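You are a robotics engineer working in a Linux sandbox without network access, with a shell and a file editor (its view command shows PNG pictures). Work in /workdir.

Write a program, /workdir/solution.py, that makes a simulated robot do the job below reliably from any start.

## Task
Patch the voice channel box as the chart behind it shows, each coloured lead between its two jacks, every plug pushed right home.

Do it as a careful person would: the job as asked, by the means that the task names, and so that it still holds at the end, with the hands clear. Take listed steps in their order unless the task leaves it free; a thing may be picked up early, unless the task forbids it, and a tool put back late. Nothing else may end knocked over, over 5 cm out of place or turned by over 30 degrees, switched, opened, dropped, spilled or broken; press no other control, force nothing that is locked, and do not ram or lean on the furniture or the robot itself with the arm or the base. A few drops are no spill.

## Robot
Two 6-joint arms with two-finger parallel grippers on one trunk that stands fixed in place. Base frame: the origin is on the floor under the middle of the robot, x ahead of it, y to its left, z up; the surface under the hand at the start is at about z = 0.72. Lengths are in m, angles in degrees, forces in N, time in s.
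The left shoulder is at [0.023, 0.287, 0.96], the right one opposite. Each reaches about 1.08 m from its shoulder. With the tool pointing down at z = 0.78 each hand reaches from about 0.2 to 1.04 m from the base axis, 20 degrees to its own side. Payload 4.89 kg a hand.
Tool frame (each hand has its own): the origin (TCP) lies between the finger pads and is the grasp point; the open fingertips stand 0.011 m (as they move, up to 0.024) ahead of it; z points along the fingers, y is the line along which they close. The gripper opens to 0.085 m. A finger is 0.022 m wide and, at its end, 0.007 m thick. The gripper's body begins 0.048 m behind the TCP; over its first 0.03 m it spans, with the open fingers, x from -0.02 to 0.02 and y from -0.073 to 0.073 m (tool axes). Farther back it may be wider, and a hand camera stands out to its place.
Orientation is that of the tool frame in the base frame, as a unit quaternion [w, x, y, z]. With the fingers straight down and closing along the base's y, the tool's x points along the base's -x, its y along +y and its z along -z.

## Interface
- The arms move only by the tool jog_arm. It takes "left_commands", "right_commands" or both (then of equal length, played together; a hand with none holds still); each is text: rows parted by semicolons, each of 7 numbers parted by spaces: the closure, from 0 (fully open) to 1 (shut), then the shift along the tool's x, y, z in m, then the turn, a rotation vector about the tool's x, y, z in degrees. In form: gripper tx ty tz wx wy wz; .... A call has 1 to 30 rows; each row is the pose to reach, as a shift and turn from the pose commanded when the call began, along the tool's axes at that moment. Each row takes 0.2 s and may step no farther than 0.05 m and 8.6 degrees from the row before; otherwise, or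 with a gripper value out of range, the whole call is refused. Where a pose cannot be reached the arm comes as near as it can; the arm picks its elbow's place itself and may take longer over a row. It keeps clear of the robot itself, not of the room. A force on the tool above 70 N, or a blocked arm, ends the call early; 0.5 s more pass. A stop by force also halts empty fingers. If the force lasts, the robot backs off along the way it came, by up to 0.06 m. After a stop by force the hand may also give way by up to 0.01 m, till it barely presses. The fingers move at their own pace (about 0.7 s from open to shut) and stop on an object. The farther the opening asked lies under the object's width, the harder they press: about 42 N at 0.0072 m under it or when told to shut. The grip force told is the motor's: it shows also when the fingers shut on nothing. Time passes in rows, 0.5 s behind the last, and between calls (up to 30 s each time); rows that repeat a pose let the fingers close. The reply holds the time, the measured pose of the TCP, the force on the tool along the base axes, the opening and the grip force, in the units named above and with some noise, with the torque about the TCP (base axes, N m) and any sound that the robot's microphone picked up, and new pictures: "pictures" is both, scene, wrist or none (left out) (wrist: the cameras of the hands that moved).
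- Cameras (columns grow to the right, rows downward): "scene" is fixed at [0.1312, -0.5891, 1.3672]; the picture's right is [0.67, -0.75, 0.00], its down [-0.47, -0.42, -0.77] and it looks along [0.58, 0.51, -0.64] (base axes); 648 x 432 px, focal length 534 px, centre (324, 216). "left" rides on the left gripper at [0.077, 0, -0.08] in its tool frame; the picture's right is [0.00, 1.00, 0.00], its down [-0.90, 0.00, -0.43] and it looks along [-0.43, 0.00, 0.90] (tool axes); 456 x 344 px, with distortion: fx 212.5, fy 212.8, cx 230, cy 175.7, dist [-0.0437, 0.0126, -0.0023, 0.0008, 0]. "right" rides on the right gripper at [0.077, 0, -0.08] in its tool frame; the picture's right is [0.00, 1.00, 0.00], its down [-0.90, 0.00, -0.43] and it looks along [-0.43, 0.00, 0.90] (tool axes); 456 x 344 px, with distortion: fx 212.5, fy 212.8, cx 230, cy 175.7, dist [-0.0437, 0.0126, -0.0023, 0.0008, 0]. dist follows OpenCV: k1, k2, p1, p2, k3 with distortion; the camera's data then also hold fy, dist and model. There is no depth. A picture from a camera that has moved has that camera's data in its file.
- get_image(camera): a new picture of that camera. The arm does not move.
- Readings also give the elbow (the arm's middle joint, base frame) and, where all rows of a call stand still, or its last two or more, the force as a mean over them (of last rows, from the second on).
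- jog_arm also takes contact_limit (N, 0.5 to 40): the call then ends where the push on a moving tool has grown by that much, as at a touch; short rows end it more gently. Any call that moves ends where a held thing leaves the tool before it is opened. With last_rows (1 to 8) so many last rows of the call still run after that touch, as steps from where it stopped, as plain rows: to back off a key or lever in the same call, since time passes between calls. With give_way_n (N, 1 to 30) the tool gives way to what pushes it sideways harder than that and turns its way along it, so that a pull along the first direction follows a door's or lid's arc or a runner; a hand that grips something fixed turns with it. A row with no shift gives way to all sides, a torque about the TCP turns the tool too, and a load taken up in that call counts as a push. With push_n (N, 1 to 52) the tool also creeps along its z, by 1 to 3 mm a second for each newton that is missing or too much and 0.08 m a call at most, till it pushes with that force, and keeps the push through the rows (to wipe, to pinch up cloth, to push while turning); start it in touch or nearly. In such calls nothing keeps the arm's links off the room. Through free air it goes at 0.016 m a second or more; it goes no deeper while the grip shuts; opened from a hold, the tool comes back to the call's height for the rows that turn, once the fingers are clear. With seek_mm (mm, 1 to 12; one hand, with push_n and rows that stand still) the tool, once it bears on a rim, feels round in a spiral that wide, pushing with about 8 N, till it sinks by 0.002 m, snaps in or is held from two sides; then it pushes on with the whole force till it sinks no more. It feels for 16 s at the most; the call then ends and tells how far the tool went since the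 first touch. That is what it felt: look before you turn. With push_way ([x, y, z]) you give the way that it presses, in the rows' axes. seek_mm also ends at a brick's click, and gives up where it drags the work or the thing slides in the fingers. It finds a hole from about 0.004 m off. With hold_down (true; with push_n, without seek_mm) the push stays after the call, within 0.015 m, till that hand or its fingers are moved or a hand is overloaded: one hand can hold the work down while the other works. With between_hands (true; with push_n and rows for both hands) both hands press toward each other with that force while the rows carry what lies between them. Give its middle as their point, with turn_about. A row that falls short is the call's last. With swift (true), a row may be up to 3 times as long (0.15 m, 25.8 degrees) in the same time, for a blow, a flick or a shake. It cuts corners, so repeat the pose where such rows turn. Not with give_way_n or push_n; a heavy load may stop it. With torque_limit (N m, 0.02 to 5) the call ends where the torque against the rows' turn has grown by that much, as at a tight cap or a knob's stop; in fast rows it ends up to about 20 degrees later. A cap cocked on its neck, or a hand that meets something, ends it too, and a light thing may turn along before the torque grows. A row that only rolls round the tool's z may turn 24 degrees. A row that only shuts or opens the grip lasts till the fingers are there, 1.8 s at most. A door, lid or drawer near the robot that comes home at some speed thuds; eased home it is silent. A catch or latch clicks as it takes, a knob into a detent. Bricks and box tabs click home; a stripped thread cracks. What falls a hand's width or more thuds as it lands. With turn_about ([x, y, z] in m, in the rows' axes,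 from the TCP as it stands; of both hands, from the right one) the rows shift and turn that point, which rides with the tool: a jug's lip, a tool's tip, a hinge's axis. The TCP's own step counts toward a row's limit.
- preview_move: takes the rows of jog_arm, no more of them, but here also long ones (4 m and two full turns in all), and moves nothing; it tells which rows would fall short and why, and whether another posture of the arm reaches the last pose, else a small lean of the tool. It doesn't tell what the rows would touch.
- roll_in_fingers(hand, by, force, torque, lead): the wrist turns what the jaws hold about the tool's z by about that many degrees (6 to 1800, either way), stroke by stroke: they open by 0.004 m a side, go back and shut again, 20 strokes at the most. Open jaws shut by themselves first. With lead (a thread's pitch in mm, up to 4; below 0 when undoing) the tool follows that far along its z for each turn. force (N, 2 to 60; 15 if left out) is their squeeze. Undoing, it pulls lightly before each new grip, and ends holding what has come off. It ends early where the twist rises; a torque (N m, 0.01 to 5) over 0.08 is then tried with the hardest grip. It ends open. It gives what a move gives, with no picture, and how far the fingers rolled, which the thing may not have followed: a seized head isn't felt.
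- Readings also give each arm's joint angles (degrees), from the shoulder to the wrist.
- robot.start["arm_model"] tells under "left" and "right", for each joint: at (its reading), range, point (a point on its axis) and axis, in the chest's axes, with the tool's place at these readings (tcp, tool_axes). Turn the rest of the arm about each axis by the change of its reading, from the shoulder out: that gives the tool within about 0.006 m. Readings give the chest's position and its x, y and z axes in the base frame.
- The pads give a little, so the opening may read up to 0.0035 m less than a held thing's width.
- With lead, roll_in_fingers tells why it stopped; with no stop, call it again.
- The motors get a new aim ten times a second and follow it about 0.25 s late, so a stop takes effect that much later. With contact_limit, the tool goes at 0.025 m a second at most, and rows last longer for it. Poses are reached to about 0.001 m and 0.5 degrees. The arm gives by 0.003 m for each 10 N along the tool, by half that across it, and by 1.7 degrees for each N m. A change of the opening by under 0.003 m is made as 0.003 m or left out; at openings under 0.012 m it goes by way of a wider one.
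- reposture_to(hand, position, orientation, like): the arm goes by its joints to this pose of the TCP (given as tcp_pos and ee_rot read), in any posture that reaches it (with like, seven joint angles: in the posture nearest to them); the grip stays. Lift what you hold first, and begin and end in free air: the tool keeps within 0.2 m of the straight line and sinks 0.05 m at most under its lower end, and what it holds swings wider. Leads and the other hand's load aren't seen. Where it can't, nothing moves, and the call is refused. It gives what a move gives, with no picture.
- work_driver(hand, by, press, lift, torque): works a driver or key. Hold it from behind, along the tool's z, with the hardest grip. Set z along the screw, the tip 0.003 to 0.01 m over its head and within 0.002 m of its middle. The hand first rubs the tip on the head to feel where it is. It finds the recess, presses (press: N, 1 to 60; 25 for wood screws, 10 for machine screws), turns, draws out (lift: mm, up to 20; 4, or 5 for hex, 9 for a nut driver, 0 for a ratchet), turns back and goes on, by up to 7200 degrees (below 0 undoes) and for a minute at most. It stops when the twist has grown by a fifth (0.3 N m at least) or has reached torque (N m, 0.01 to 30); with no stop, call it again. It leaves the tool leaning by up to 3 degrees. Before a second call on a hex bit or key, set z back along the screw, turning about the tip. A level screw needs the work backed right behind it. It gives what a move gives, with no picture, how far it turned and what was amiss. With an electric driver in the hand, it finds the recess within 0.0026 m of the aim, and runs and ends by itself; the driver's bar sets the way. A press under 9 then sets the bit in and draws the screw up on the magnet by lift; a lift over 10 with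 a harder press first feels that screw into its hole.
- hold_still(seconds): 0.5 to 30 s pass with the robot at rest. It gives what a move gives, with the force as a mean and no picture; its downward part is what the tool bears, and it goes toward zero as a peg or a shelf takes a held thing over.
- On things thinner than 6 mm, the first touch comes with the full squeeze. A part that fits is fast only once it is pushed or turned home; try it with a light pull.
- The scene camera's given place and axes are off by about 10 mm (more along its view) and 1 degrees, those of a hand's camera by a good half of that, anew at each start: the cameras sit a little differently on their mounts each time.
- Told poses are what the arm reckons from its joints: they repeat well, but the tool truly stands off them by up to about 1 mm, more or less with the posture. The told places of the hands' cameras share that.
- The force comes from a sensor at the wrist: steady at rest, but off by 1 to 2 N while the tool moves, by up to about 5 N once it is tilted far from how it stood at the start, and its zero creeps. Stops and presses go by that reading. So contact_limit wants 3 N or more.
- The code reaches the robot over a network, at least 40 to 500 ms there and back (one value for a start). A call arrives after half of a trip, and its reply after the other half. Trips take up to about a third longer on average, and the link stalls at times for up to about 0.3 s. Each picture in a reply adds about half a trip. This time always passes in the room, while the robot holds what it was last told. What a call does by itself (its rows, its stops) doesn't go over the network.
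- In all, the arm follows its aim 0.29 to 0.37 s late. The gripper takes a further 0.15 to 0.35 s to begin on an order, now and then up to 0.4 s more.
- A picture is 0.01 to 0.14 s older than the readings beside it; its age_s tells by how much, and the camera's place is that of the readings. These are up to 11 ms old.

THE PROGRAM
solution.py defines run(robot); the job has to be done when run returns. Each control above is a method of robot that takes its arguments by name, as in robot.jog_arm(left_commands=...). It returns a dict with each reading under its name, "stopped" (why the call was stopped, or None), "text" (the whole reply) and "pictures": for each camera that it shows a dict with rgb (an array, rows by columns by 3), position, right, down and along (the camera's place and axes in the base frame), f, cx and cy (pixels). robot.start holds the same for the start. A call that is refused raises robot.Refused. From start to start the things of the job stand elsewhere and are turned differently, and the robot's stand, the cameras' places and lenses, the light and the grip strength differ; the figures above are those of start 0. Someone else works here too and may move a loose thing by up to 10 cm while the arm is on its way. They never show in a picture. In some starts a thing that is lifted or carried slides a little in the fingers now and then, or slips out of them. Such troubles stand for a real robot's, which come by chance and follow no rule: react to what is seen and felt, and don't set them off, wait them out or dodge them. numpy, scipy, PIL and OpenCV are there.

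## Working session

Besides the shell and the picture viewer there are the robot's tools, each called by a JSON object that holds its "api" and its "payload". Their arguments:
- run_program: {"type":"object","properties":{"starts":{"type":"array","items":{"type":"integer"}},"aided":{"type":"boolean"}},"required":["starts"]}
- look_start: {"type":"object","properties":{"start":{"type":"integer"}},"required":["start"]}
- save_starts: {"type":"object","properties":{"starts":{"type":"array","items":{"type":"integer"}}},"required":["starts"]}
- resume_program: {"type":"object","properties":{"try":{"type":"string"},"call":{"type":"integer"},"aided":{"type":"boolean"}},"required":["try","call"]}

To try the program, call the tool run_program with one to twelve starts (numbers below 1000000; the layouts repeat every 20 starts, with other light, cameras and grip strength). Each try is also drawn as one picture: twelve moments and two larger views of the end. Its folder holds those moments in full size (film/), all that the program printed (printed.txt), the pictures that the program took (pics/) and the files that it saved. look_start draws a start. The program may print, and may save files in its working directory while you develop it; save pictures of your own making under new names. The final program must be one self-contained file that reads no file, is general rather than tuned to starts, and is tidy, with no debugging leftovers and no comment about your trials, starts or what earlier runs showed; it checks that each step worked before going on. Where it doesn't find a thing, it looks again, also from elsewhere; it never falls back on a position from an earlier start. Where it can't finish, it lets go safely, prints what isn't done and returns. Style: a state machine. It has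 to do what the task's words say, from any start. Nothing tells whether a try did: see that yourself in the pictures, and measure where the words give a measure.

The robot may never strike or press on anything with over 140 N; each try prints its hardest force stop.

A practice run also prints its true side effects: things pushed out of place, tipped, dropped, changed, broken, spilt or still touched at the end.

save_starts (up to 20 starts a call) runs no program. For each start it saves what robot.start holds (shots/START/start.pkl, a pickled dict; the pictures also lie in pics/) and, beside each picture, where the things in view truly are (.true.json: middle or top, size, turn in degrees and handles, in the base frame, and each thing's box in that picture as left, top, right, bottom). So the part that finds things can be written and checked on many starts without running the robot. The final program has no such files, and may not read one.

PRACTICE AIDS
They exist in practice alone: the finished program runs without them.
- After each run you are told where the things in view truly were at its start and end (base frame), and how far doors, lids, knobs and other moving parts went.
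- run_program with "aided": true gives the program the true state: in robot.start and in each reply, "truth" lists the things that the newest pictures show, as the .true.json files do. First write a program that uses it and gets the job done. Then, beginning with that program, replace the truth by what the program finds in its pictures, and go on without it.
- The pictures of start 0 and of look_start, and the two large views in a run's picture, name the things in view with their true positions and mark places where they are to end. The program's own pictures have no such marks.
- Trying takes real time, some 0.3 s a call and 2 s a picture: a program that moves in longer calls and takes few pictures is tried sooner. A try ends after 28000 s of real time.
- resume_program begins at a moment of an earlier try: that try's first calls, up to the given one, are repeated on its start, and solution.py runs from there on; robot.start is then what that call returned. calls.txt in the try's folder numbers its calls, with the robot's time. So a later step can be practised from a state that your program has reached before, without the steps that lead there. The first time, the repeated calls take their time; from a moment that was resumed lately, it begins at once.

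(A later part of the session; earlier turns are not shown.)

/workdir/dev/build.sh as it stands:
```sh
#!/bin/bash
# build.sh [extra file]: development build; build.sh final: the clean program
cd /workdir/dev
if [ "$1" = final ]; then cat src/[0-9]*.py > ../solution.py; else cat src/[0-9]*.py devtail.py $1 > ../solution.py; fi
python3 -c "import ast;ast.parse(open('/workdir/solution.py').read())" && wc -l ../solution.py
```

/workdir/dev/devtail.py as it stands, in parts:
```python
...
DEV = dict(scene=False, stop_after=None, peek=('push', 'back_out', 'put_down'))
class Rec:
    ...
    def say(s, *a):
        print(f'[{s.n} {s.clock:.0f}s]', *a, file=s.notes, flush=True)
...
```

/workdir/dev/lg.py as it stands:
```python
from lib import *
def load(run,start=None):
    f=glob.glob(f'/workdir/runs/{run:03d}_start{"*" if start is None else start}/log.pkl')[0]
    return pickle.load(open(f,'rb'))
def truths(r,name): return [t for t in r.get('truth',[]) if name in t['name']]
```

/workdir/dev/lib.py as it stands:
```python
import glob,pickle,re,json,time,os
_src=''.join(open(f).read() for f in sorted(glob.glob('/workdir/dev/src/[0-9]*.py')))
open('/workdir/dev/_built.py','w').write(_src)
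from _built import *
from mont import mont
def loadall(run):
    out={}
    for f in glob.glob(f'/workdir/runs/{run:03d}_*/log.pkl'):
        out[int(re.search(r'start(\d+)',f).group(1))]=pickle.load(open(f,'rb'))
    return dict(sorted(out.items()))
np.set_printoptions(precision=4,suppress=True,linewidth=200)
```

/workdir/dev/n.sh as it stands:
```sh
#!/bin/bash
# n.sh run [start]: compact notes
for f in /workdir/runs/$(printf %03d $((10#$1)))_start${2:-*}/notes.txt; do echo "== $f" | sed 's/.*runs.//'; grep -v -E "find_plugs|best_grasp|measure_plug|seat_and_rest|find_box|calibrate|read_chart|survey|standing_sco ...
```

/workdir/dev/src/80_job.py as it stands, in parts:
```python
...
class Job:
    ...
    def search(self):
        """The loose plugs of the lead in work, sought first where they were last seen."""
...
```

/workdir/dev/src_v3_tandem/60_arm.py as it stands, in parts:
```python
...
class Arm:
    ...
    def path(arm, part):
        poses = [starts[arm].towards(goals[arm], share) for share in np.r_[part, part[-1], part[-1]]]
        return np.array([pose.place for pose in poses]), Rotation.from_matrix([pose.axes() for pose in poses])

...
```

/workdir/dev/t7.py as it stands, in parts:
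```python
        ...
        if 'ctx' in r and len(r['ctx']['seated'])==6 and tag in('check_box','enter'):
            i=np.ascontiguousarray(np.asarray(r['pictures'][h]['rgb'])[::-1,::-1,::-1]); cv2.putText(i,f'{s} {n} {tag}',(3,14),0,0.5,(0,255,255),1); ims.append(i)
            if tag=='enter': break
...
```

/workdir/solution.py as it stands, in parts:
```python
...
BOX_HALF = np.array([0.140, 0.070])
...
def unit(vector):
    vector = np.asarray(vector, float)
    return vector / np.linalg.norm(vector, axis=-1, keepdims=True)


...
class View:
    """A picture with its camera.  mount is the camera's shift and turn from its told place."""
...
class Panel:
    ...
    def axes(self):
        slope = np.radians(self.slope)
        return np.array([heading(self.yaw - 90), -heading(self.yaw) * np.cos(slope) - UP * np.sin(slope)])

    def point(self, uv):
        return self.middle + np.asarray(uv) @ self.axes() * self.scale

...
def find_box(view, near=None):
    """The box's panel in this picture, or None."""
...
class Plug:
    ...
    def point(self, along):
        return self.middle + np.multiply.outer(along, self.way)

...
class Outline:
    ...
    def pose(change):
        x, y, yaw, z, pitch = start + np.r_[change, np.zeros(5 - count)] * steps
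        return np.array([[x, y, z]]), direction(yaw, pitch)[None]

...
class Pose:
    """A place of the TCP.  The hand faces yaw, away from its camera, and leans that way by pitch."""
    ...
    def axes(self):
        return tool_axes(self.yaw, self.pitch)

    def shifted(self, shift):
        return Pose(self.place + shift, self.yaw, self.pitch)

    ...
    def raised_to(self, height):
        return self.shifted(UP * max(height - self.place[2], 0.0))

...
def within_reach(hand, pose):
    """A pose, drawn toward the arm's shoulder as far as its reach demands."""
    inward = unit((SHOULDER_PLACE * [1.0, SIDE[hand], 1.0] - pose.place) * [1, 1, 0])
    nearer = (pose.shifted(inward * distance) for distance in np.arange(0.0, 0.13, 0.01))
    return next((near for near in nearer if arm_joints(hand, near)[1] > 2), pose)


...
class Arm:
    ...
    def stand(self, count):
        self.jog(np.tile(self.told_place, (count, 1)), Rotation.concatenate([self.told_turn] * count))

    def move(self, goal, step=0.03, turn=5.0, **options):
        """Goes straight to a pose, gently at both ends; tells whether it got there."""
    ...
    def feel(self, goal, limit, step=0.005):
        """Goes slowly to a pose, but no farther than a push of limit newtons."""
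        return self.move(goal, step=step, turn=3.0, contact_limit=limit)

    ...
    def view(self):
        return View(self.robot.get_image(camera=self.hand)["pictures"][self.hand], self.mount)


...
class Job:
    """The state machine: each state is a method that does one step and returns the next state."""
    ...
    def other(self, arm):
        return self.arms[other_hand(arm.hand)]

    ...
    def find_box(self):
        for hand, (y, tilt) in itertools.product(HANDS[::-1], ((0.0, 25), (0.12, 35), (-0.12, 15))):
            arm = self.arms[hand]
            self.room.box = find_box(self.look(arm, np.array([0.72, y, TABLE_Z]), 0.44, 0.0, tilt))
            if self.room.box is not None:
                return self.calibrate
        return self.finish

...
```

View /workdir/dev/z.png

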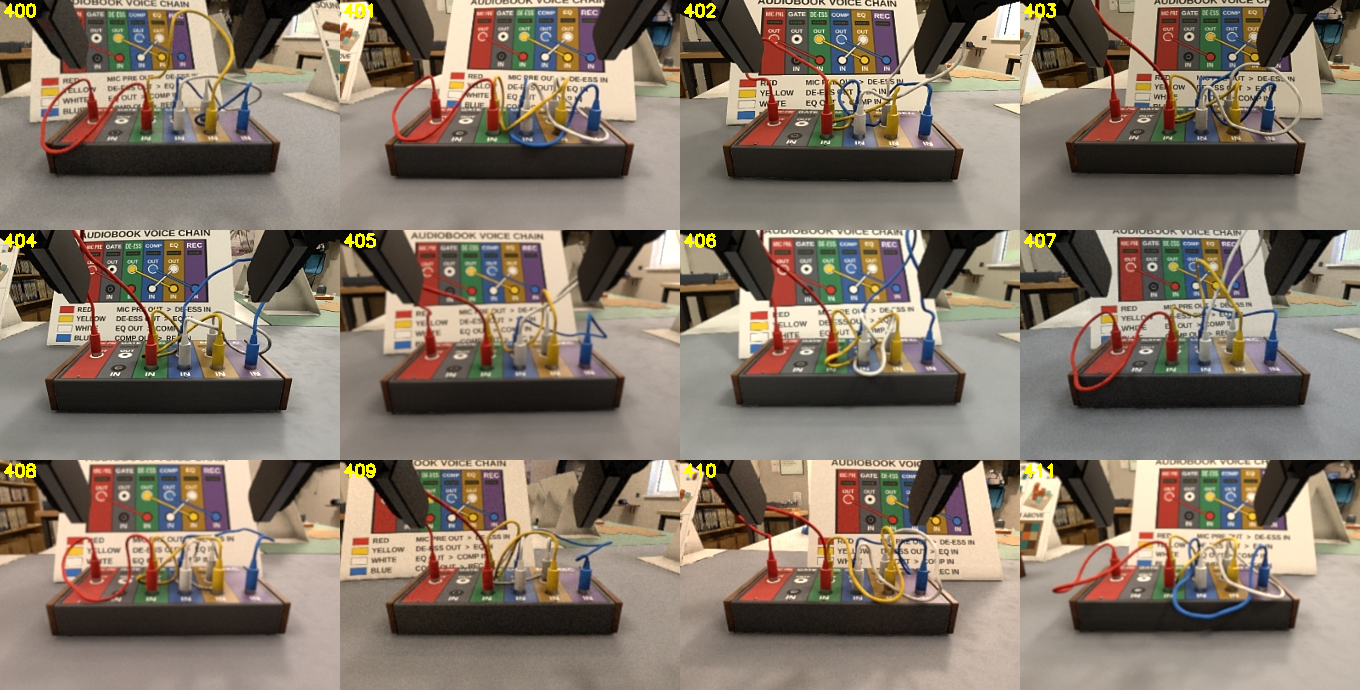

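View /workdir/runs/056_start409/film.png

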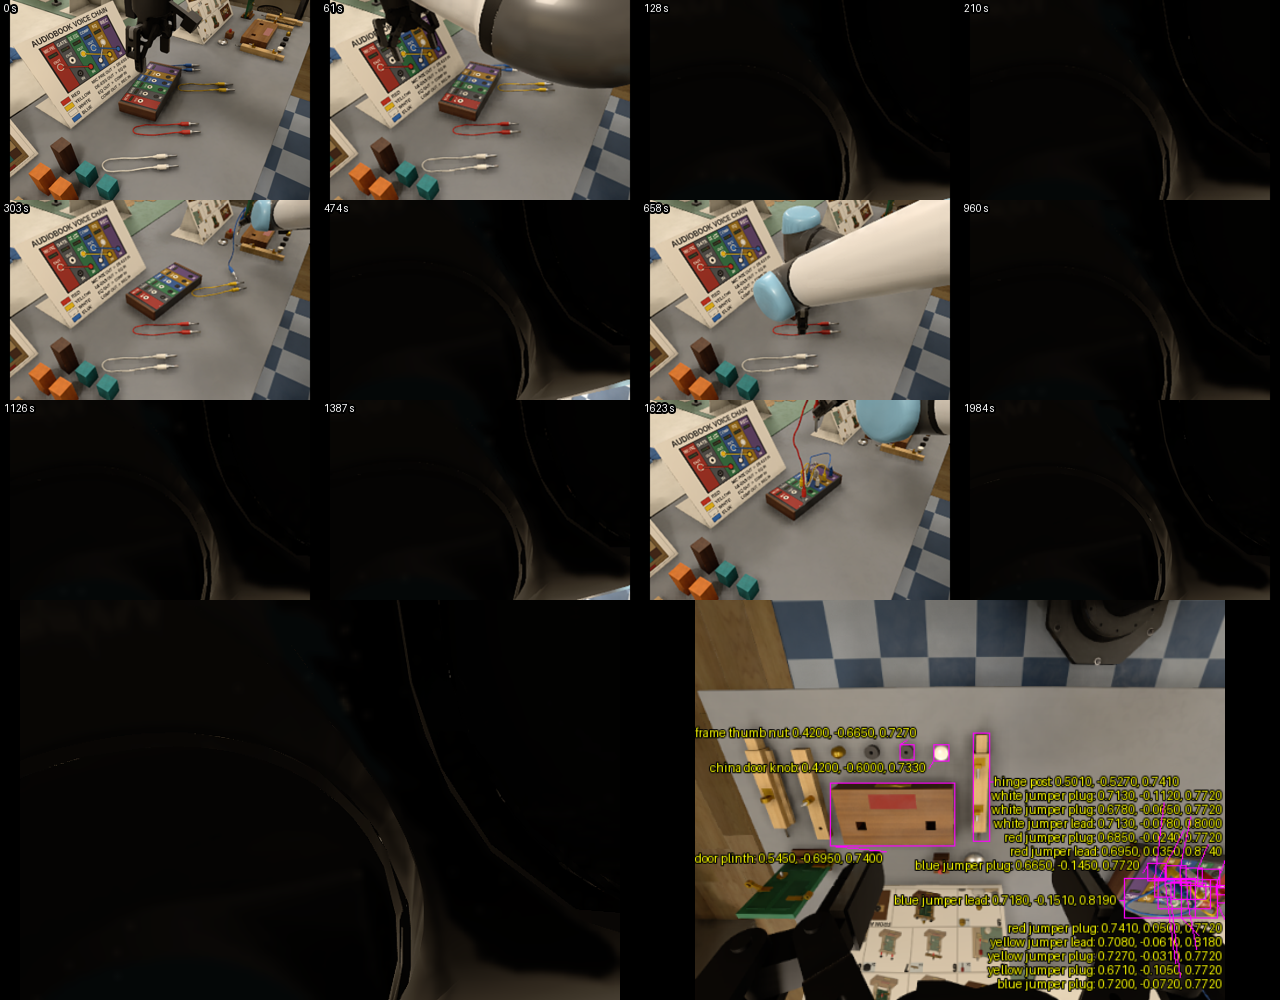

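```bash
cd /workdir; cat > dev/fin2.py <<'E'
import sys, glob, json, numpy as np, cv2
sys.dont_write_bytecode=True
sys.path.insert(0,'/workdir')
import solution as S
from PIL import Image
d='/workdir/runs/056_start409'
T={int(l.split()[0]):float(l.split()[1]) for l in open(d+'/calls.txt') if l.split()[0].isdigit()}
fs=[f for f in sorted(glob.glob(d+'/pics/*.png'),key=lambda f:int(f.split('/')[-1].split('_')[0])) if 'scene' not in f]
ims=[]
for f in fs:
    n=int(f.split('/')[-1].split('_')[0])
    if n==0 or T.get(n,0)>420: continue
    j=json.load(open(f[:-4]+'.json')); j['rgb']=np.asarray(Image.open(f).convert('RGB'))
    v=S.View(j,np.zeros(6)); p=S.find_box(v)
    print(n,T.get(n),f.split('_')[-1][:-4],'cam',np.round(v.place,2),p and (np.round(p.middle[:2],3),round(p.yaw,1)))
    if T.get(n,0)>95:
        im=cv2.resize(np.ascontiguousarray(cv2.imread(f)[::-1,::-1]),None,fx=.66,fy=.66,interpolation=cv2.INTER_AREA); cv2.putText(im,f'{n} {T.get(n)}s',(3,14),0,0.5,(0,255,255),1); ims.append(im)
ims=ims[:20]
while len(ims)%5: ims.append(ims[0]*0)
cv2.imwrite('/workdir/dev/z.png',np.vstack([np.hstack(ims[i:i+5]) for i in range(0,len(ims),5)]))
E
python3 dev/fin2.py; echo; ./dev/n.sh 53 209 | head -14; grep find_box runs/053_start209/notes.txt | sed -n 10,20p
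```

```text
4 11.4 right cam [ 0.53 -0.    1.12] (array([ 0.765, -0.025]), np.float64(10.8))
6 15.5 right cam [ 0.69 -0.04  0.98] (array([ 0.764, -0.024]), np.float64(10.7))
9 20.0 right cam [ 0.7  -0.09  0.97] (array([ 0.763, -0.023]), np.float64(10.8))
11 24.1 right cam [ 0.59 -0.06  0.91] (array([ 0.767, -0.024]), np.float64(10.7))
14 37.4 right cam [0.68 0.01 0.97] (array([ 0.766, -0.026]), np.float64(10.7))
19 49.8 left cam [ 0.69 -0.04  0.98] (array([ 0.765, -0.023]), np.float64(11.1))
21 54.3 left cam [ 0.7  -0.1   0.97] (array([ 0.763, -0.023]), np.float64(11.0))
24 60.8 left cam [ 0.59 -0.06  0.91] (array([ 0.763, -0.023]), np.float64(11.1))
26 63.6 left cam [0.68 0.01 0.97] (array([ 0.767, -0.024]), np.float64(11.0))
29 88.7 left cam [ 0.6  -0.03  1.07] (array([ 0.763, -0.025]), np.float64(11.0))
33 106.3 left cam [0.71 0.23 1.14] (array([ 0.77 , -0.024]), np.float64(11.0))
35 109.4 left cam [0.52 0.28 1.07] (array([ 0.768, -0.022]), np.float64(11.1))
39 120.0 right cam [ 0.71 -0.29  1.14] (array([ 0.762, -0.025]), np.float64(10.8))
42 123.1 right cam [ 0.52 -0.34  1.07] (array([ 0.767, -0.023]), np.float64(10.8))
45 130.4 right cam [ 0.58 -0.06  1.1 ] (array([ 0.765, -0.025]), np.float64(10.9))
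47 133.7 right cam [ 0.72 -0.23  1.1 ] (array([ 0.763, -0.024]), np.float64(10.9))
50 143.3 right cam [ 0.55 -0.27  1.05] (array([ 0.767, -0.023]), np.float64(10.7))
53 149.3 right cam [ 0.71 -0.23  0.96] (array([ 0.762, -0.024]), np.float64(10.9))
55 160.4 right cam [ 0.61 -0.26  0.92] (array([ 0.767, -0.022]), np.float64(10.8))
58 175.0 right cam [ 0.73 -0.18  0.95] None
61 185.4 right cam [ 0.77 -0.24  0.92] None
85 248.7 right cam [ 0.62 -0.26  0.89] (array([ 0.722, -0.044]), np.float64(-9.9))
94 270.2 right cam [ 0.54 -0.02  1.1 ] (array([ 0.722, -0.05 ]), np.float64(-9.4))
96 279.5 right cam [ 0.7 -0.1  1.1] (array([ 0.72 , -0.049]), np.float64(-9.5))
99 296.3 right cam [ 0.53 -0.15  1.04] (array([ 0.723, -0.048]), np.float64(-9.5))
103 315.3 left cam [0.56 0.04 0.97] (array([ 0.725, -0.047]), np.float64(-9.2))
105 322.4 left cam [0.46 0.06 0.93] (array([ 0.723, -0.046]), np.float64(-9.0))
107 331.1 left cam [ 0.56 -0.03  0.97] None
109 334.1 left cam [0.55 0.11 0.97] None
113 340.0 left cam [0.55 0.04 0.94] None
132 384.9 left cam [ 0.46 -0.    0.9 ] (array([ 0.72 , -0.047]), np.float64(-9.1))
777 None left cam [0.35 0.13 1.04] (array([ 0.724, -0.046]), np.float64(-9.0))
779 None left cam [0.44 0.11 0.93] None
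781 None left cam [0.42 0.12 0.92] (array([ 0.723, -0.045]), np.float64(-8.9))
784 None left cam [0.59 0.03 0.95] None
788 None left cam [0.55 0.17 0.95] None
791 None left cam [0.57 0.1  0.92] None
801 None left cam [0.47 0.01 0.9 ] (array([ 0.72 , -0.047]), np.float64(-9.1))
829 None right cam [0.51 0.15 1.01] (array([ 0.723, -0.053]), np.float64(-9.7))
833 None right cam [ 0.44 -0.    0.88] (array([ 0.726, -0.05 ]), np.float64(-9.8))
837 None right cam [ 0.46 -0.18  1.01] (array([ 0.725, -0.047]), np.float64(-9.6))

053_start209/notes.txt
[34] measure_box blue O3 
[39] locate blue O3 
[62] carry blue O3 
[70] line_up blue O3 
[72] enter blue O3 
[74] missed [0.5 0. 3.1] 
[77] missed [-1. 0. 3.6] 
[80] missed [ 0.5 -0.5 2.9] 
[83] missed [0. 1.5 3.1] 
[86] missed [-2.5 0. 4.2] 
[89] missed [-5. 0. 5.4] 
[92] missed [-6.5 0. 6.5] 
[95] missed [-7.5 0. 6.9] 
[20 47s]     find_box calibrate ok
[34 94s]     find_box check_box 2.3
[37 105s]     find_box measure_box ok
[39 108s]     find_box measure_box 0.6
[71 200s]     find_box line_up 103.5
[115 332s]     find_box check_box 2.2
[147 419s]     find_box line_up 0.8
[172 474s]     find_box check_box 2.0
[221 610s]     find_box check_box 2.1
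[248 669s]     find_box line_up 1.3
[272 726s]     find_box check_box 2.2
```

View /workdir/dev/z.png

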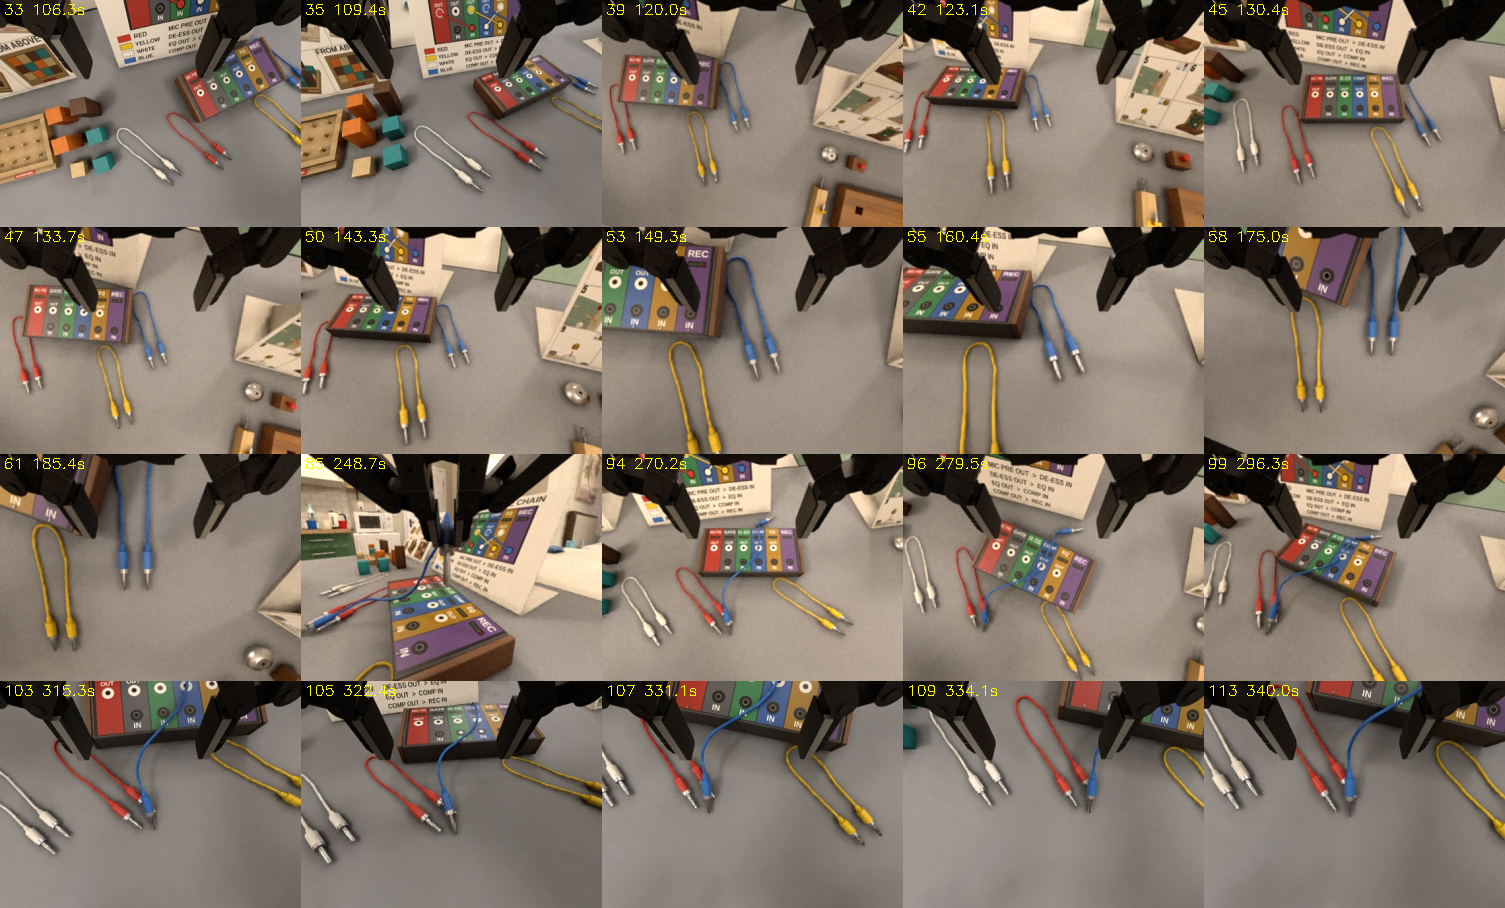

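```bash
cd /workdir; sed -n 53,94p runs/056_start409/calls.txt | tr '\n' ';'; echo; sed -n 1,60p runs/053_start209/notes.txt | sed -n 14,48p | cut -c1-190; cd dev; python3 - <<'E'
from lg import *
import numpy as np
st,log=load(53,209)
for n,tag,h,r in log:
    if 38<n<73: print(n,tag,h,r.get('clock'),r.get(h+'_tcp_pos'),'F',r.get(h+'_force'),r.get('stopped'),'pic' if 'ctx' in r else '')
E
```

```text
53 149.3 s jog_arm;54 153.4 s jog_arm;55 160.4 s jog_arm;56 165.7 s jog_arm;57 170.7 s jog_arm;58 175.0 s jog_arm;59 179.0 s jog_arm;60 181.9 s jog_arm;61 185.4 s jog_arm;62 191.6 s jog_arm;63 197.9 s jog_arm;64 198.1 s get_image;65 202.5 s jog_arm;66 204.3 s jog_arm;67 207.0 s jog_arm;68 210.1 s jog_arm;69 212.9 s jog_arm;70 214.6 s jog_arm;71 216.8 s jog_arm;72 217.0 s get_image;73 219.9 s jog_arm;74 220.1 s get_image;75 222.7 s jog_arm;76 222.9 s get_image;77 233.3 s jog_arm;78 238.8 s jog_arm;79 239.0 s get_image;80 241.6 s jog_arm;81 241.8 s get_image;82 245.8 s jog_arm;83 246.1 s get_image;84 248.4 s jog_arm;85 248.7 s get_image;86 250.6 s jog_arm;87 253.8 s jog_arm;88 254.0 s get_image;89 256.6 s jog_arm;90 260.5 s jog_arm;91 264.2 s jog_arm;92 265.7 s jog_arm;93 267.6 s jog_arm;94 270.2 s jog_arm;
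[27 60s]     find_plugs red (0.580,0.055,0.726 b-146 e0 s0.92) (0.560,0.085,0.726 b-145 e0 s0.92) (0.932,0.232,0.795 b-80 e-14 s0.85)
[27 60s]     find_plugs yellow (0.921,0.231,0.775 b-83 e-15 s0.83)
[27 60s]     find_plugs white (0.557,0.237,0.726 b-144 e0 s0.95) (0.578,0.207,0.726 b-144 e0 s0.95) (0.916,0.407,0.726 b-161 e0 s0.77) (0.902,0.267,0.726 b-174 e0 s0.75)
[27 60s]     find_plugs blue (0.898,0.238,0.737 b89 e-0 s0.88) (0.941,0.021,0.824 b-173 e-76 s0.83) (0.712,-0.050,0.761 b-134 e-29 s0.77)
[32 82s]     find_plugs red 
[32 82s]     find_plugs yellow (0.561,-0.213,0.726 b-149 e0 s0.92) (0.543,-0.182,0.726 b-148 e0 s0.92) (0.942,-0.021,0.802 b-146 e21 s0.82) (0.719,-0.085,0.762 b-162 e3 s0.80) (0.723,-0.107,
[32 82s]     find_plugs white (0.674,-0.514,0.736 b99 e55 s0.81)
[32 82s]     find_plugs blue (0.714,-0.231,0.726 b-149 e0 s0.94) (0.732,-0.262,0.726 b-149 e0 s0.94) (0.712,-0.043,0.761 b-157 e10 s0.85) (0.715,-0.068,0.763 b-165 e14 s0.83) (0.787,-0.033,0
[34 94s]     find_box check_box 2.3
[34 94s] measure_box blue ('OUT', 3) 
[37 105s]     find_box measure_box ok
[39 108s]     find_box measure_box 0.6
[39 108s] locate blue ('OUT', 3) 
[44 122s]     find_plugs blue (0.732,-0.262,0.726 b-149 e0 s0.95) (0.713,-0.231,0.726 b-149 e0 s0.94) (0.712,-0.043,0.762 b-157 e10 s0.85) (0.715,-0.068,0.762 b-165 e15 s0.83) (0.789,-0.020,
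[48 130s]     find_plugs blue (0.714,-0.231,0.726 b-149 e0 s0.96) (0.732,-0.261,0.726 b-149 e0 s0.96)
[48 130s]     best_grasp (0.714,-0.231,0.726 b-149 e0 s0.96) (0.732,-0.261,0.726 b-149 e0 s0.96) -> right (0.732,-0.261,0.726 b-149 e0 s0.96) pitch -35 yaw 31 direct True merit 1.31
[55 142s]     measure_plug 3 (0.732,-0.262,0.726 b-149 e0 s0.96) 
[62 162s] carry blue ('OUT', 3) 
[62 162s]     seat_and_rest turn -5 rest (0.716,-0.270,0.726 b-104 e0 s0.00) rel 71
[70 200s] line_up blue ('OUT', 3) 
[71 200s]     find_box line_up 103.5
[72 206s] enter blue ('OUT', 3) 
[74 214s]     missed [0.5 0.  3.1] 
[77 221s]     missed [-1.   0.   3.6] 
[80 227s]     missed [ 0.5 -0.5  2.9] 
[83 234s]     missed [0.  1.5 3.1] 
[86 240s]     missed [-2.5  0.   4.2] 
[89 248s]     missed [-5.   0.   5.4] 
[92 255s]     missed [-6.5  0.   6.5] 
[95 262s]     missed [-7.5  0.   6.9] 
[97 263s] back_out blue ('OUT', 3) 
[99 274s] stage blue ('OUT', 3) 
[108 312s] let_go blue ('OUT', 3) 
[115 332s]     find_box check_box 2.2
[115 332s] locate blue ('OUT', 3) 
39 measure_box left None None F None None pic
40 locate left 114.7 [0.3899, 0.5597, 1.0999] F [0.3, -1.0, 0.1] None 
41 locate right 119.6 [0.7618, -0.2184, 1.003] F [-1.0, -1.3, -0.4] None 
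42 locate right None None F None None pic
43 locate right 122.2 [0.6345, -0.2534, 0.976] F [0.4, 0.3, -0.2] None 
44 locate right None None F None None pic
45 locate right 127.9 [0.7777, -0.2494, 0.8543] F [-0.9, -1.0, -0.1] None 
46 locate right None None F None None pic
47 locate right 130.5 [0.7175, -0.2658, 0.8509] F [0.5, 0.5, -0.3] None 
48 locate right None None F None None pic
49 aim right 135.1 [0.806, -0.2982, 0.8464] F [-2.5, -0.7, -0.4] None 
50 aim right None None F None None pic
51 aim right 137.5 [0.7337, -0.1787, 0.8462] F [-1.3, -1.1, -0.6] None 
52 aim right None None F None None pic
53 aim right 139.5 [0.77, -0.2391, 0.8563] F [-1.9, -0.8, -0.6] None 
54 aim right 142.5 [0.7701, -0.2389, 0.8164] F [-1.8, -1.1, 0.0] None 
55 aim right None None F None None pic
56 take right 145.0 [0.7701, -0.2389, 0.8165] F [-1.8, -1.1, -0.1] None 
57 take right 148.8 [0.7394, -0.2567, 0.7671] F [-1.4, -1.0, -0.6] None 
58 take right 152.1 [0.7397, -0.2566, 0.7457] F [-2.0, -1.0, 0.6] stopped in row 13 (right hand): the force on the tool changed by as much as was asked; the commanded pose now lies on the row's line, as far along as the tool got 
59 take right 153.5 [0.7398, -0.2569, 0.747] F [-1.6, -1.1, -0.3] None 
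60 take right 155.5 [0.7398, -0.2569, 0.747] F [-1.8, -1.0, -0.1] None 
61 take right 158.1 [0.7396, -0.2567, 0.777] F [-1.5, -0.7, -0.8] None 
62 take right 161.7 [0.7572, -0.2467, 0.8174] F [-0.6, -0.5, -0.9] None 
63 carry right 168.4 [0.7573, -0.2466, 0.9488] F [1.2, 1.6, -8.5] None 
64 carry right 173.6 [0.7579, -0.2469, 1.0478] F [0.7, 1.6, 0.2] None 
65 carry right 178.7 [0.7572, -0.2475, 1.1395] F [0.7, 4.5, 0.4] None 
66 carry right 181.7 [0.6619, -0.294, 1.1404] F [1.0, 4.5, 0.6] None 
67 carry right 184.5 [0.662, -0.294, 1.1404] F [1.1, 4.6, 0.8] None 
68 carry right 187.9 [0.6614, -0.2937, 0.98] F [0.9, 4.3, 1.3] None 
69 carry right 194.3 [0.6392, -0.174, 0.9391] F [0.7, 4.0, 1.0] None 
70 carry right 200.4 [0.618, -0.0598, 0.9001] F [1.0, 4.3, 1.2] None 
71 line_up right None None F None None pic
72 line_up right 206.1 [0.7009, -0.0672, 0.8992] F [0.0, 4.7, 0.6] None 
```

```bash
cd /workdir/dev; ls -d ../runs/*_start{9,29,109,209,409} 2>/dev/null; cat lg.py; python3 - <<'E'
import glob,pickle,re,numpy as np,os
# box moves in all logged runs from 036 on
for d in sorted(glob.glob('/workdir/runs/0*')):
    if int(os.path.basename(d)[:3])<30 and not d.endswith('start9'): continue
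    f=d+'/notes.txt'
    if not os.path.exists(f): continue
    big=[l.strip() for l in open(f) if re.search(r'find_box (line_up|check_box) (\d+\.\d)',l) and float(l.split()[-1])>9]
    if big: print(os.path.basename(d), [re.sub(r' +find_box','',b) for b in big][:4])
E
```

```text
../runs/005_start9
../runs/037_start9
../runs/053_start209
../runs/056_start409
from lib import *
def load(run,start=None):
    f=glob.glob(f'/workdir/runs/{run:03d}_start{"*" if start is None else start}/log.pkl')[0]
    return pickle.load(open(f,'rb'))
def truths(r,name): return [t for t in r.get('truth',[]) if name in t['name']]
035_start4 ['[61 141s] check_box 69.4']
038_start10 ['[924 2350s] check_box 9.7']
038_start19 ['[669 1797s] check_box 127.2']
038_start24 ['[62 147s] check_box 68.3']
053_start204 ['[67 187s] check_box 18.7']
053_start209 ['[71 200s] line_up 103.5']
054_start304 ['[67 162s] check_box 19.7']
```

```bash
cd /workdir/dev; python3 - <<'E'
from lg import *
import numpy as np
for run,s,hi in ((37,9,80),(53,209,76),(53,204,70),(54,304,70),(35,4,64),(38,24,64)):
    st,log=load(run,s); print('==',run,s)
    last=None
    for n,tag,h,r in log:
        if n>hi: break
        b=truths(r,'voice channel box')
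        B=b and (tuple(np.round(b[0]['centre'],3)),b[0].get('yaw',b[0].get('turn')),b[0].get('tilt'))
        c=r.get('ctx',{}).get('box')
        if (B and B!=last) : print('  truth',n,tag,[float(x) for x in B[0]],B[1:]); last=B
        if tag in ('carry','put_down','stage') and 'clock' in r: print('  ',n,tag,h,r.get(h+'_tcp_pos'),'F',r.get(h+'_force'),(r.get('stopped') or '')[:40],r.get('heard',''))
    cs=[r['ctx']['box'] for n,tag,h,r in log if 'ctx' in r and tag in ('survey','inspect')]
    print('  box survey',np.round(cs[0][0],3),round(cs[0][1],1),'end',np.round(cs[-1][0],3),round(cs[-1][1],1))
E
```

```text
== 37 9
  truth 1 find_box [0.764, -0.027, 0.743] (-79.0, 0)
  truth 61 carry [0.764, -0.028, 0.743] (-80.0, 0)
   61 carry right [0.7583, -0.2466, 0.8811] F [1.2, -1.3, -0.8]  
   62 carry right [0.758, -0.2462, 0.9499] F [0.6, -1.8, -0.4]  
   63 carry right [0.7577, -0.247, 1.0479] F [-0.1, 0.5, -1.8]  
   64 carry right [0.7581, -0.2462, 1.1401] F [-1.4, 1.8, -3.7]  
   65 carry right [0.5901, -0.2467, 1.1398] F [-0.7, 1.3, -3.5]  
   66 carry right [0.5901, -0.2467, 1.1398] F [-1.1, 1.1, -3.1]  
   67 carry right [0.5906, -0.2468, 0.9801] F [-1.7, 1.7, -2.8]  
   68 carry right [0.6066, -0.1251, 0.9389] F [-1.6, 0.9, -3.4]  
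   69 carry right [0.6219, -0.0079, 0.8995] F [-1.3, 1.3, -3.4]  
  box survey [ 0.764 -0.027  0.765] 10.3 end [ 0.763 -0.028  0.765] 9.9
== 53 209
   63 carry right [0.7573, -0.2466, 0.9488] F [1.2, 1.6, -8.5]  
   64 carry right [0.7579, -0.2469, 1.0478] F [0.7, 1.6, 0.2]  
   65 carry right [0.7572, -0.2475, 1.1395] F [0.7, 4.5, 0.4]  
   66 carry right [0.6619, -0.294, 1.1404] F [1.0, 4.5, 0.6]  
   67 carry right [0.662, -0.294, 1.1404] F [1.1, 4.6, 0.8]  
   68 carry right [0.6614, -0.2937, 0.98] F [0.9, 4.3, 1.3]  
   69 carry right [0.6392, -0.174, 0.9391] F [0.7, 4.0, 1.0]  
   70 carry right [0.618, -0.0598, 0.9001] F [1.0, 4.3, 1.2]  
  box survey [ 0.764 -0.026  0.766] 10.5 end [ 0.723 -0.05   0.766] -10.0
== 53 204
   57 carry right [0.549, -0.1266, 0.9118] F [0.7, -1.3, -3.1] stopped in row 22 (right hand): the forc 
   59 put_down right [0.5489, -0.1257, 0.8148] F [-0.2, 0.3, -0.3]  
   60 put_down right [0.549, -0.1263, 0.7528] F [0.3, 0.3, 0.4] stopped in row 15 (right hand): the forc 
  box survey [ 0.685 -0.049  0.766] 5.7 end [ 0.677 -0.045  0.766] 2.1
== 54 304
   57 carry right [0.5482, -0.1276, 0.9105] F [0.6, -0.6, -2.9] stopped in row 22 (right hand): the forc 
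   59 put_down right [0.5484, -0.1274, 0.813] F [-0.5, 0.5, 0.6]  
   60 put_down right [0.5483, -0.1275, 0.7547] F [-0.3, 0.7, 0.6] stopped in row 14 (right hand): the forc 
  box survey [ 0.684 -0.048  0.766] 6.3 end [ 0.676 -0.044  0.766] 2.6
== 35 4
  truth 2 find_box [0.685, -0.048, 0.743] (-84.0, 0)
   55 carry right [0.5487, -0.1266, 0.8803] F [3.0, -1.7, -3.0]  
  truth 56 carry [0.656, -0.032, 0.743] (-97.0, 0)
   56 carry right [0.5486, -0.1266, 0.9502] F [2.6, -1.0, -1.1] stopped in row 16 (right hand): the held thud
  box survey [ 0.685 -0.048  0.766] 5.8 end [ 0.685 -0.048  0.766] 5.8
== 38 24
  truth 1 find_box [0.685, -0.048, 0.743] (-84.0, 0)
   56 carry right [0.5492, -0.1273, 0.8805] F [-1.4, -1.0, -0.9]  
  truth 57 carry [0.656, -0.032, 0.743] (-97.0, 0)
   57 carry right [0.5503, -0.1287, 0.952] F [-1.8, -0.5, 0.6] stopped in row 16 (right hand): the forc thud
  box survey [ 0.685 -0.048  0.766] 5.9 end [ 0.656 -0.032  0.766] -7.3
```

```bash
cd /workdir/dev; python3 - <<'E'
from lg import *
import numpy as np, cv2
ims=[]
for run,s,ns in ((53,209,(48,50,52,55)),(53,204,None)):
    st,log=load(run,s)
    P=[(n,tag,h,r) for n,tag,h,r in log if 'ctx' in r and n<70 and tag in ('locate','aim','put_down')]
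    P=[p for p in P if p[0] in ns] if ns else P[-5:-1]
    for n,tag,h,r in P:
        i=np.ascontiguousarray(np.asarray(r['pictures'][h]['rgb'])[::-1,::-1,::-1]).copy()
        cv2.putText(i,f'{s} {n} {tag}',(3,14),0,0.5,(0,255,255),1); ims.append(i)
st,log=load(53,204)
n,tag,h,r=[p for p in log if 'ctx' in p[3] and p[1]=='put_down'][0]
print([ (p[0],p[1]) for p in log if 'ctx' in p[3] and p[0]<70])
cv2.imwrite('z.png',np.vstack([np.hstack(ims[:4]),np.hstack(ims[4:8])]))
E
grep -n "voice channel box" -A12 ../shots/9/pics/*scene.true.json 2>/dev/null | head -30
```

```text
[(3, 'find_box'), (5, 'calibrate'), (7, 'calibrate'), (9, 'calibrate'), (11, 'calibrate'), (14, 'calibrate'), (16, 'calibrate'), (18, 'calibrate'), (20, 'calibrate'), (22, 'read_chart'), (25, 'survey'), (27, 'survey'), (30, 'survey'), (32, 'survey'), (34, 'check_box'), (36, 'locate'), (38, 'locate'), (40, 'locate'), (42, 'locate'), (44, 'aim'), (46, 'aim'), (49, 'aim'), (58, 'put_down'), (67, 'check_box')]
```

View /workdir/dev/z.png

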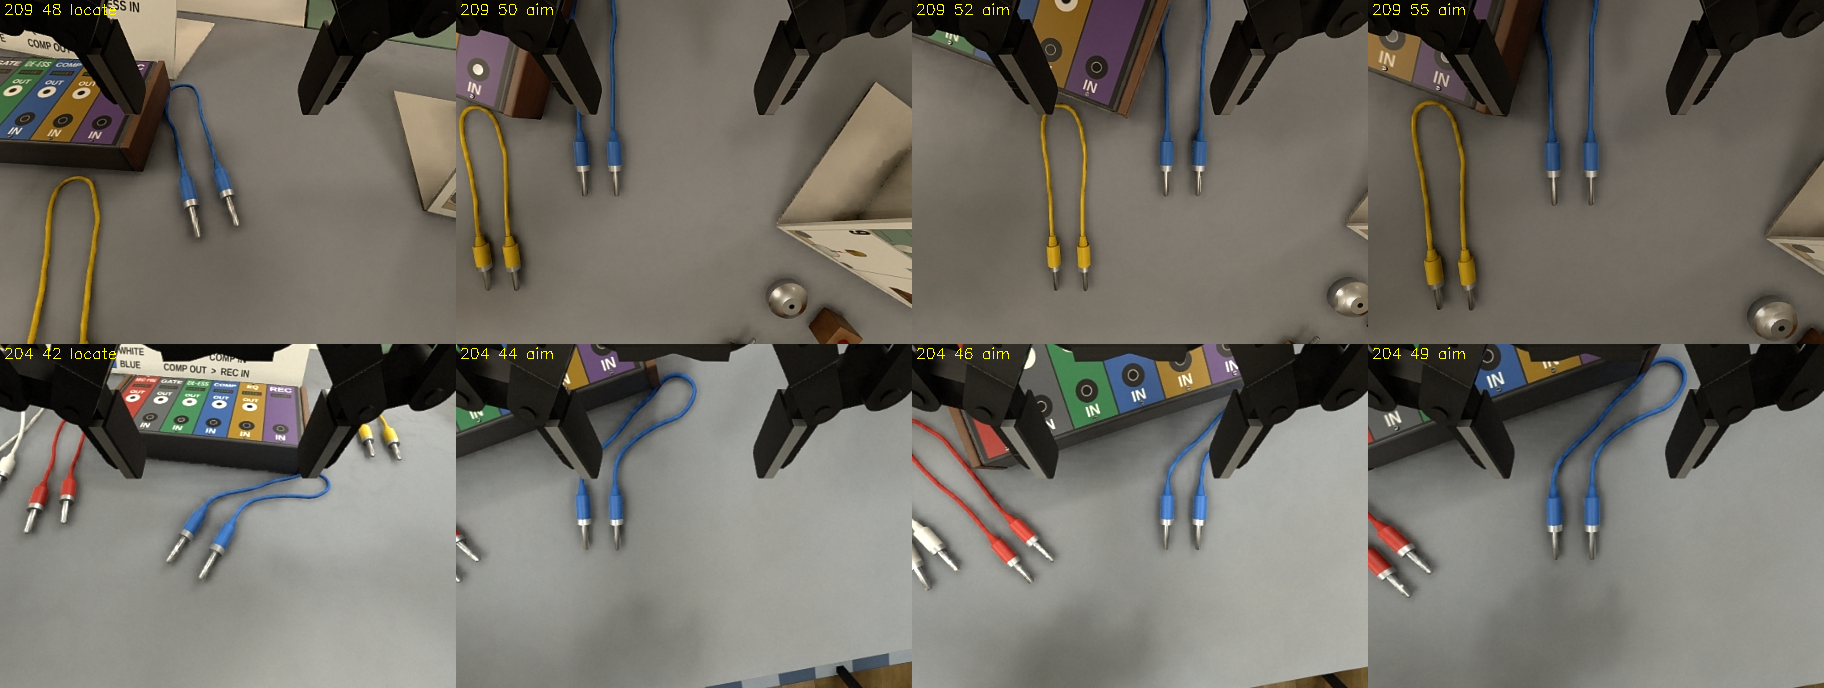

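```bash
cd /workdir/dev; cp ../solution.py final_v1.py; cp -r src src_v9; cat > x8.py <<'E'
DEV['stop_after'] = ('carry', 1); DEV['peek'] = ()
def dev_setup(rec, job):
    def show(tag):
        arm = job.arm; r = [e[3] for e in rec.log if 'clock' in e[3]][-1]
        b = [t for t in r['truth'] if t['name'] == 'voice channel box']
        P = [np.round(t['centre'], 3).tolist() for t in r['truth'] if t['name'] == job.colour + ' jumper plug']
        rec.say(tag, np.round(arm.pose.place, 3), 'F', r.get(arm.hand + '_mean force', r[arm.hand + '_force']), 'box', b and (np.round(b[0]['centre'], 3).tolist(), b[0].get('yaw', b[0].get('turn')), b[0].get('tilt')), P, bool(arm.stopped), arm.opening)
    def lay(self, goal, landing):
        arm = self.arm; low = arm.pose; show('begin')
        ok = arm.feel(within_reach(arm.hand, arm.pose.raised_to(1.03)), 3.5); show('lift')
        if ok: return True
        arm.stand(4); show('stand'); self.other(arm).view(); arm.view()
        low = Pose(np.r_[low.place[:2], 0.78], low.yaw, low.pitch)
        arm.move(low, 0.01); show('low')
        box = self.room.box
        local = np.clip(box.axes() @ (low.place - box.middle), -BOX_HALF, BOX_HALF)
        away = unit(unit((low.place - box.point(local)) * [1, 1, 0]) + self.grasp.plug.way * [1, 1, 0])
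        for k in range(1, 12):
            ok = arm.feel(low.shifted(away * 0.015 * k), 6, 0.003); show(f'draw {k}')
            if not ok: break
        arm.view()
        ok = arm.feel(within_reach(arm.hand, arm.pose.raised_to(1.03)), 3.5); show('lift')
        return False
    Job.lay_other_end = lay
E
./build.sh x8.py
```

```text
1820 ../solution.py
```

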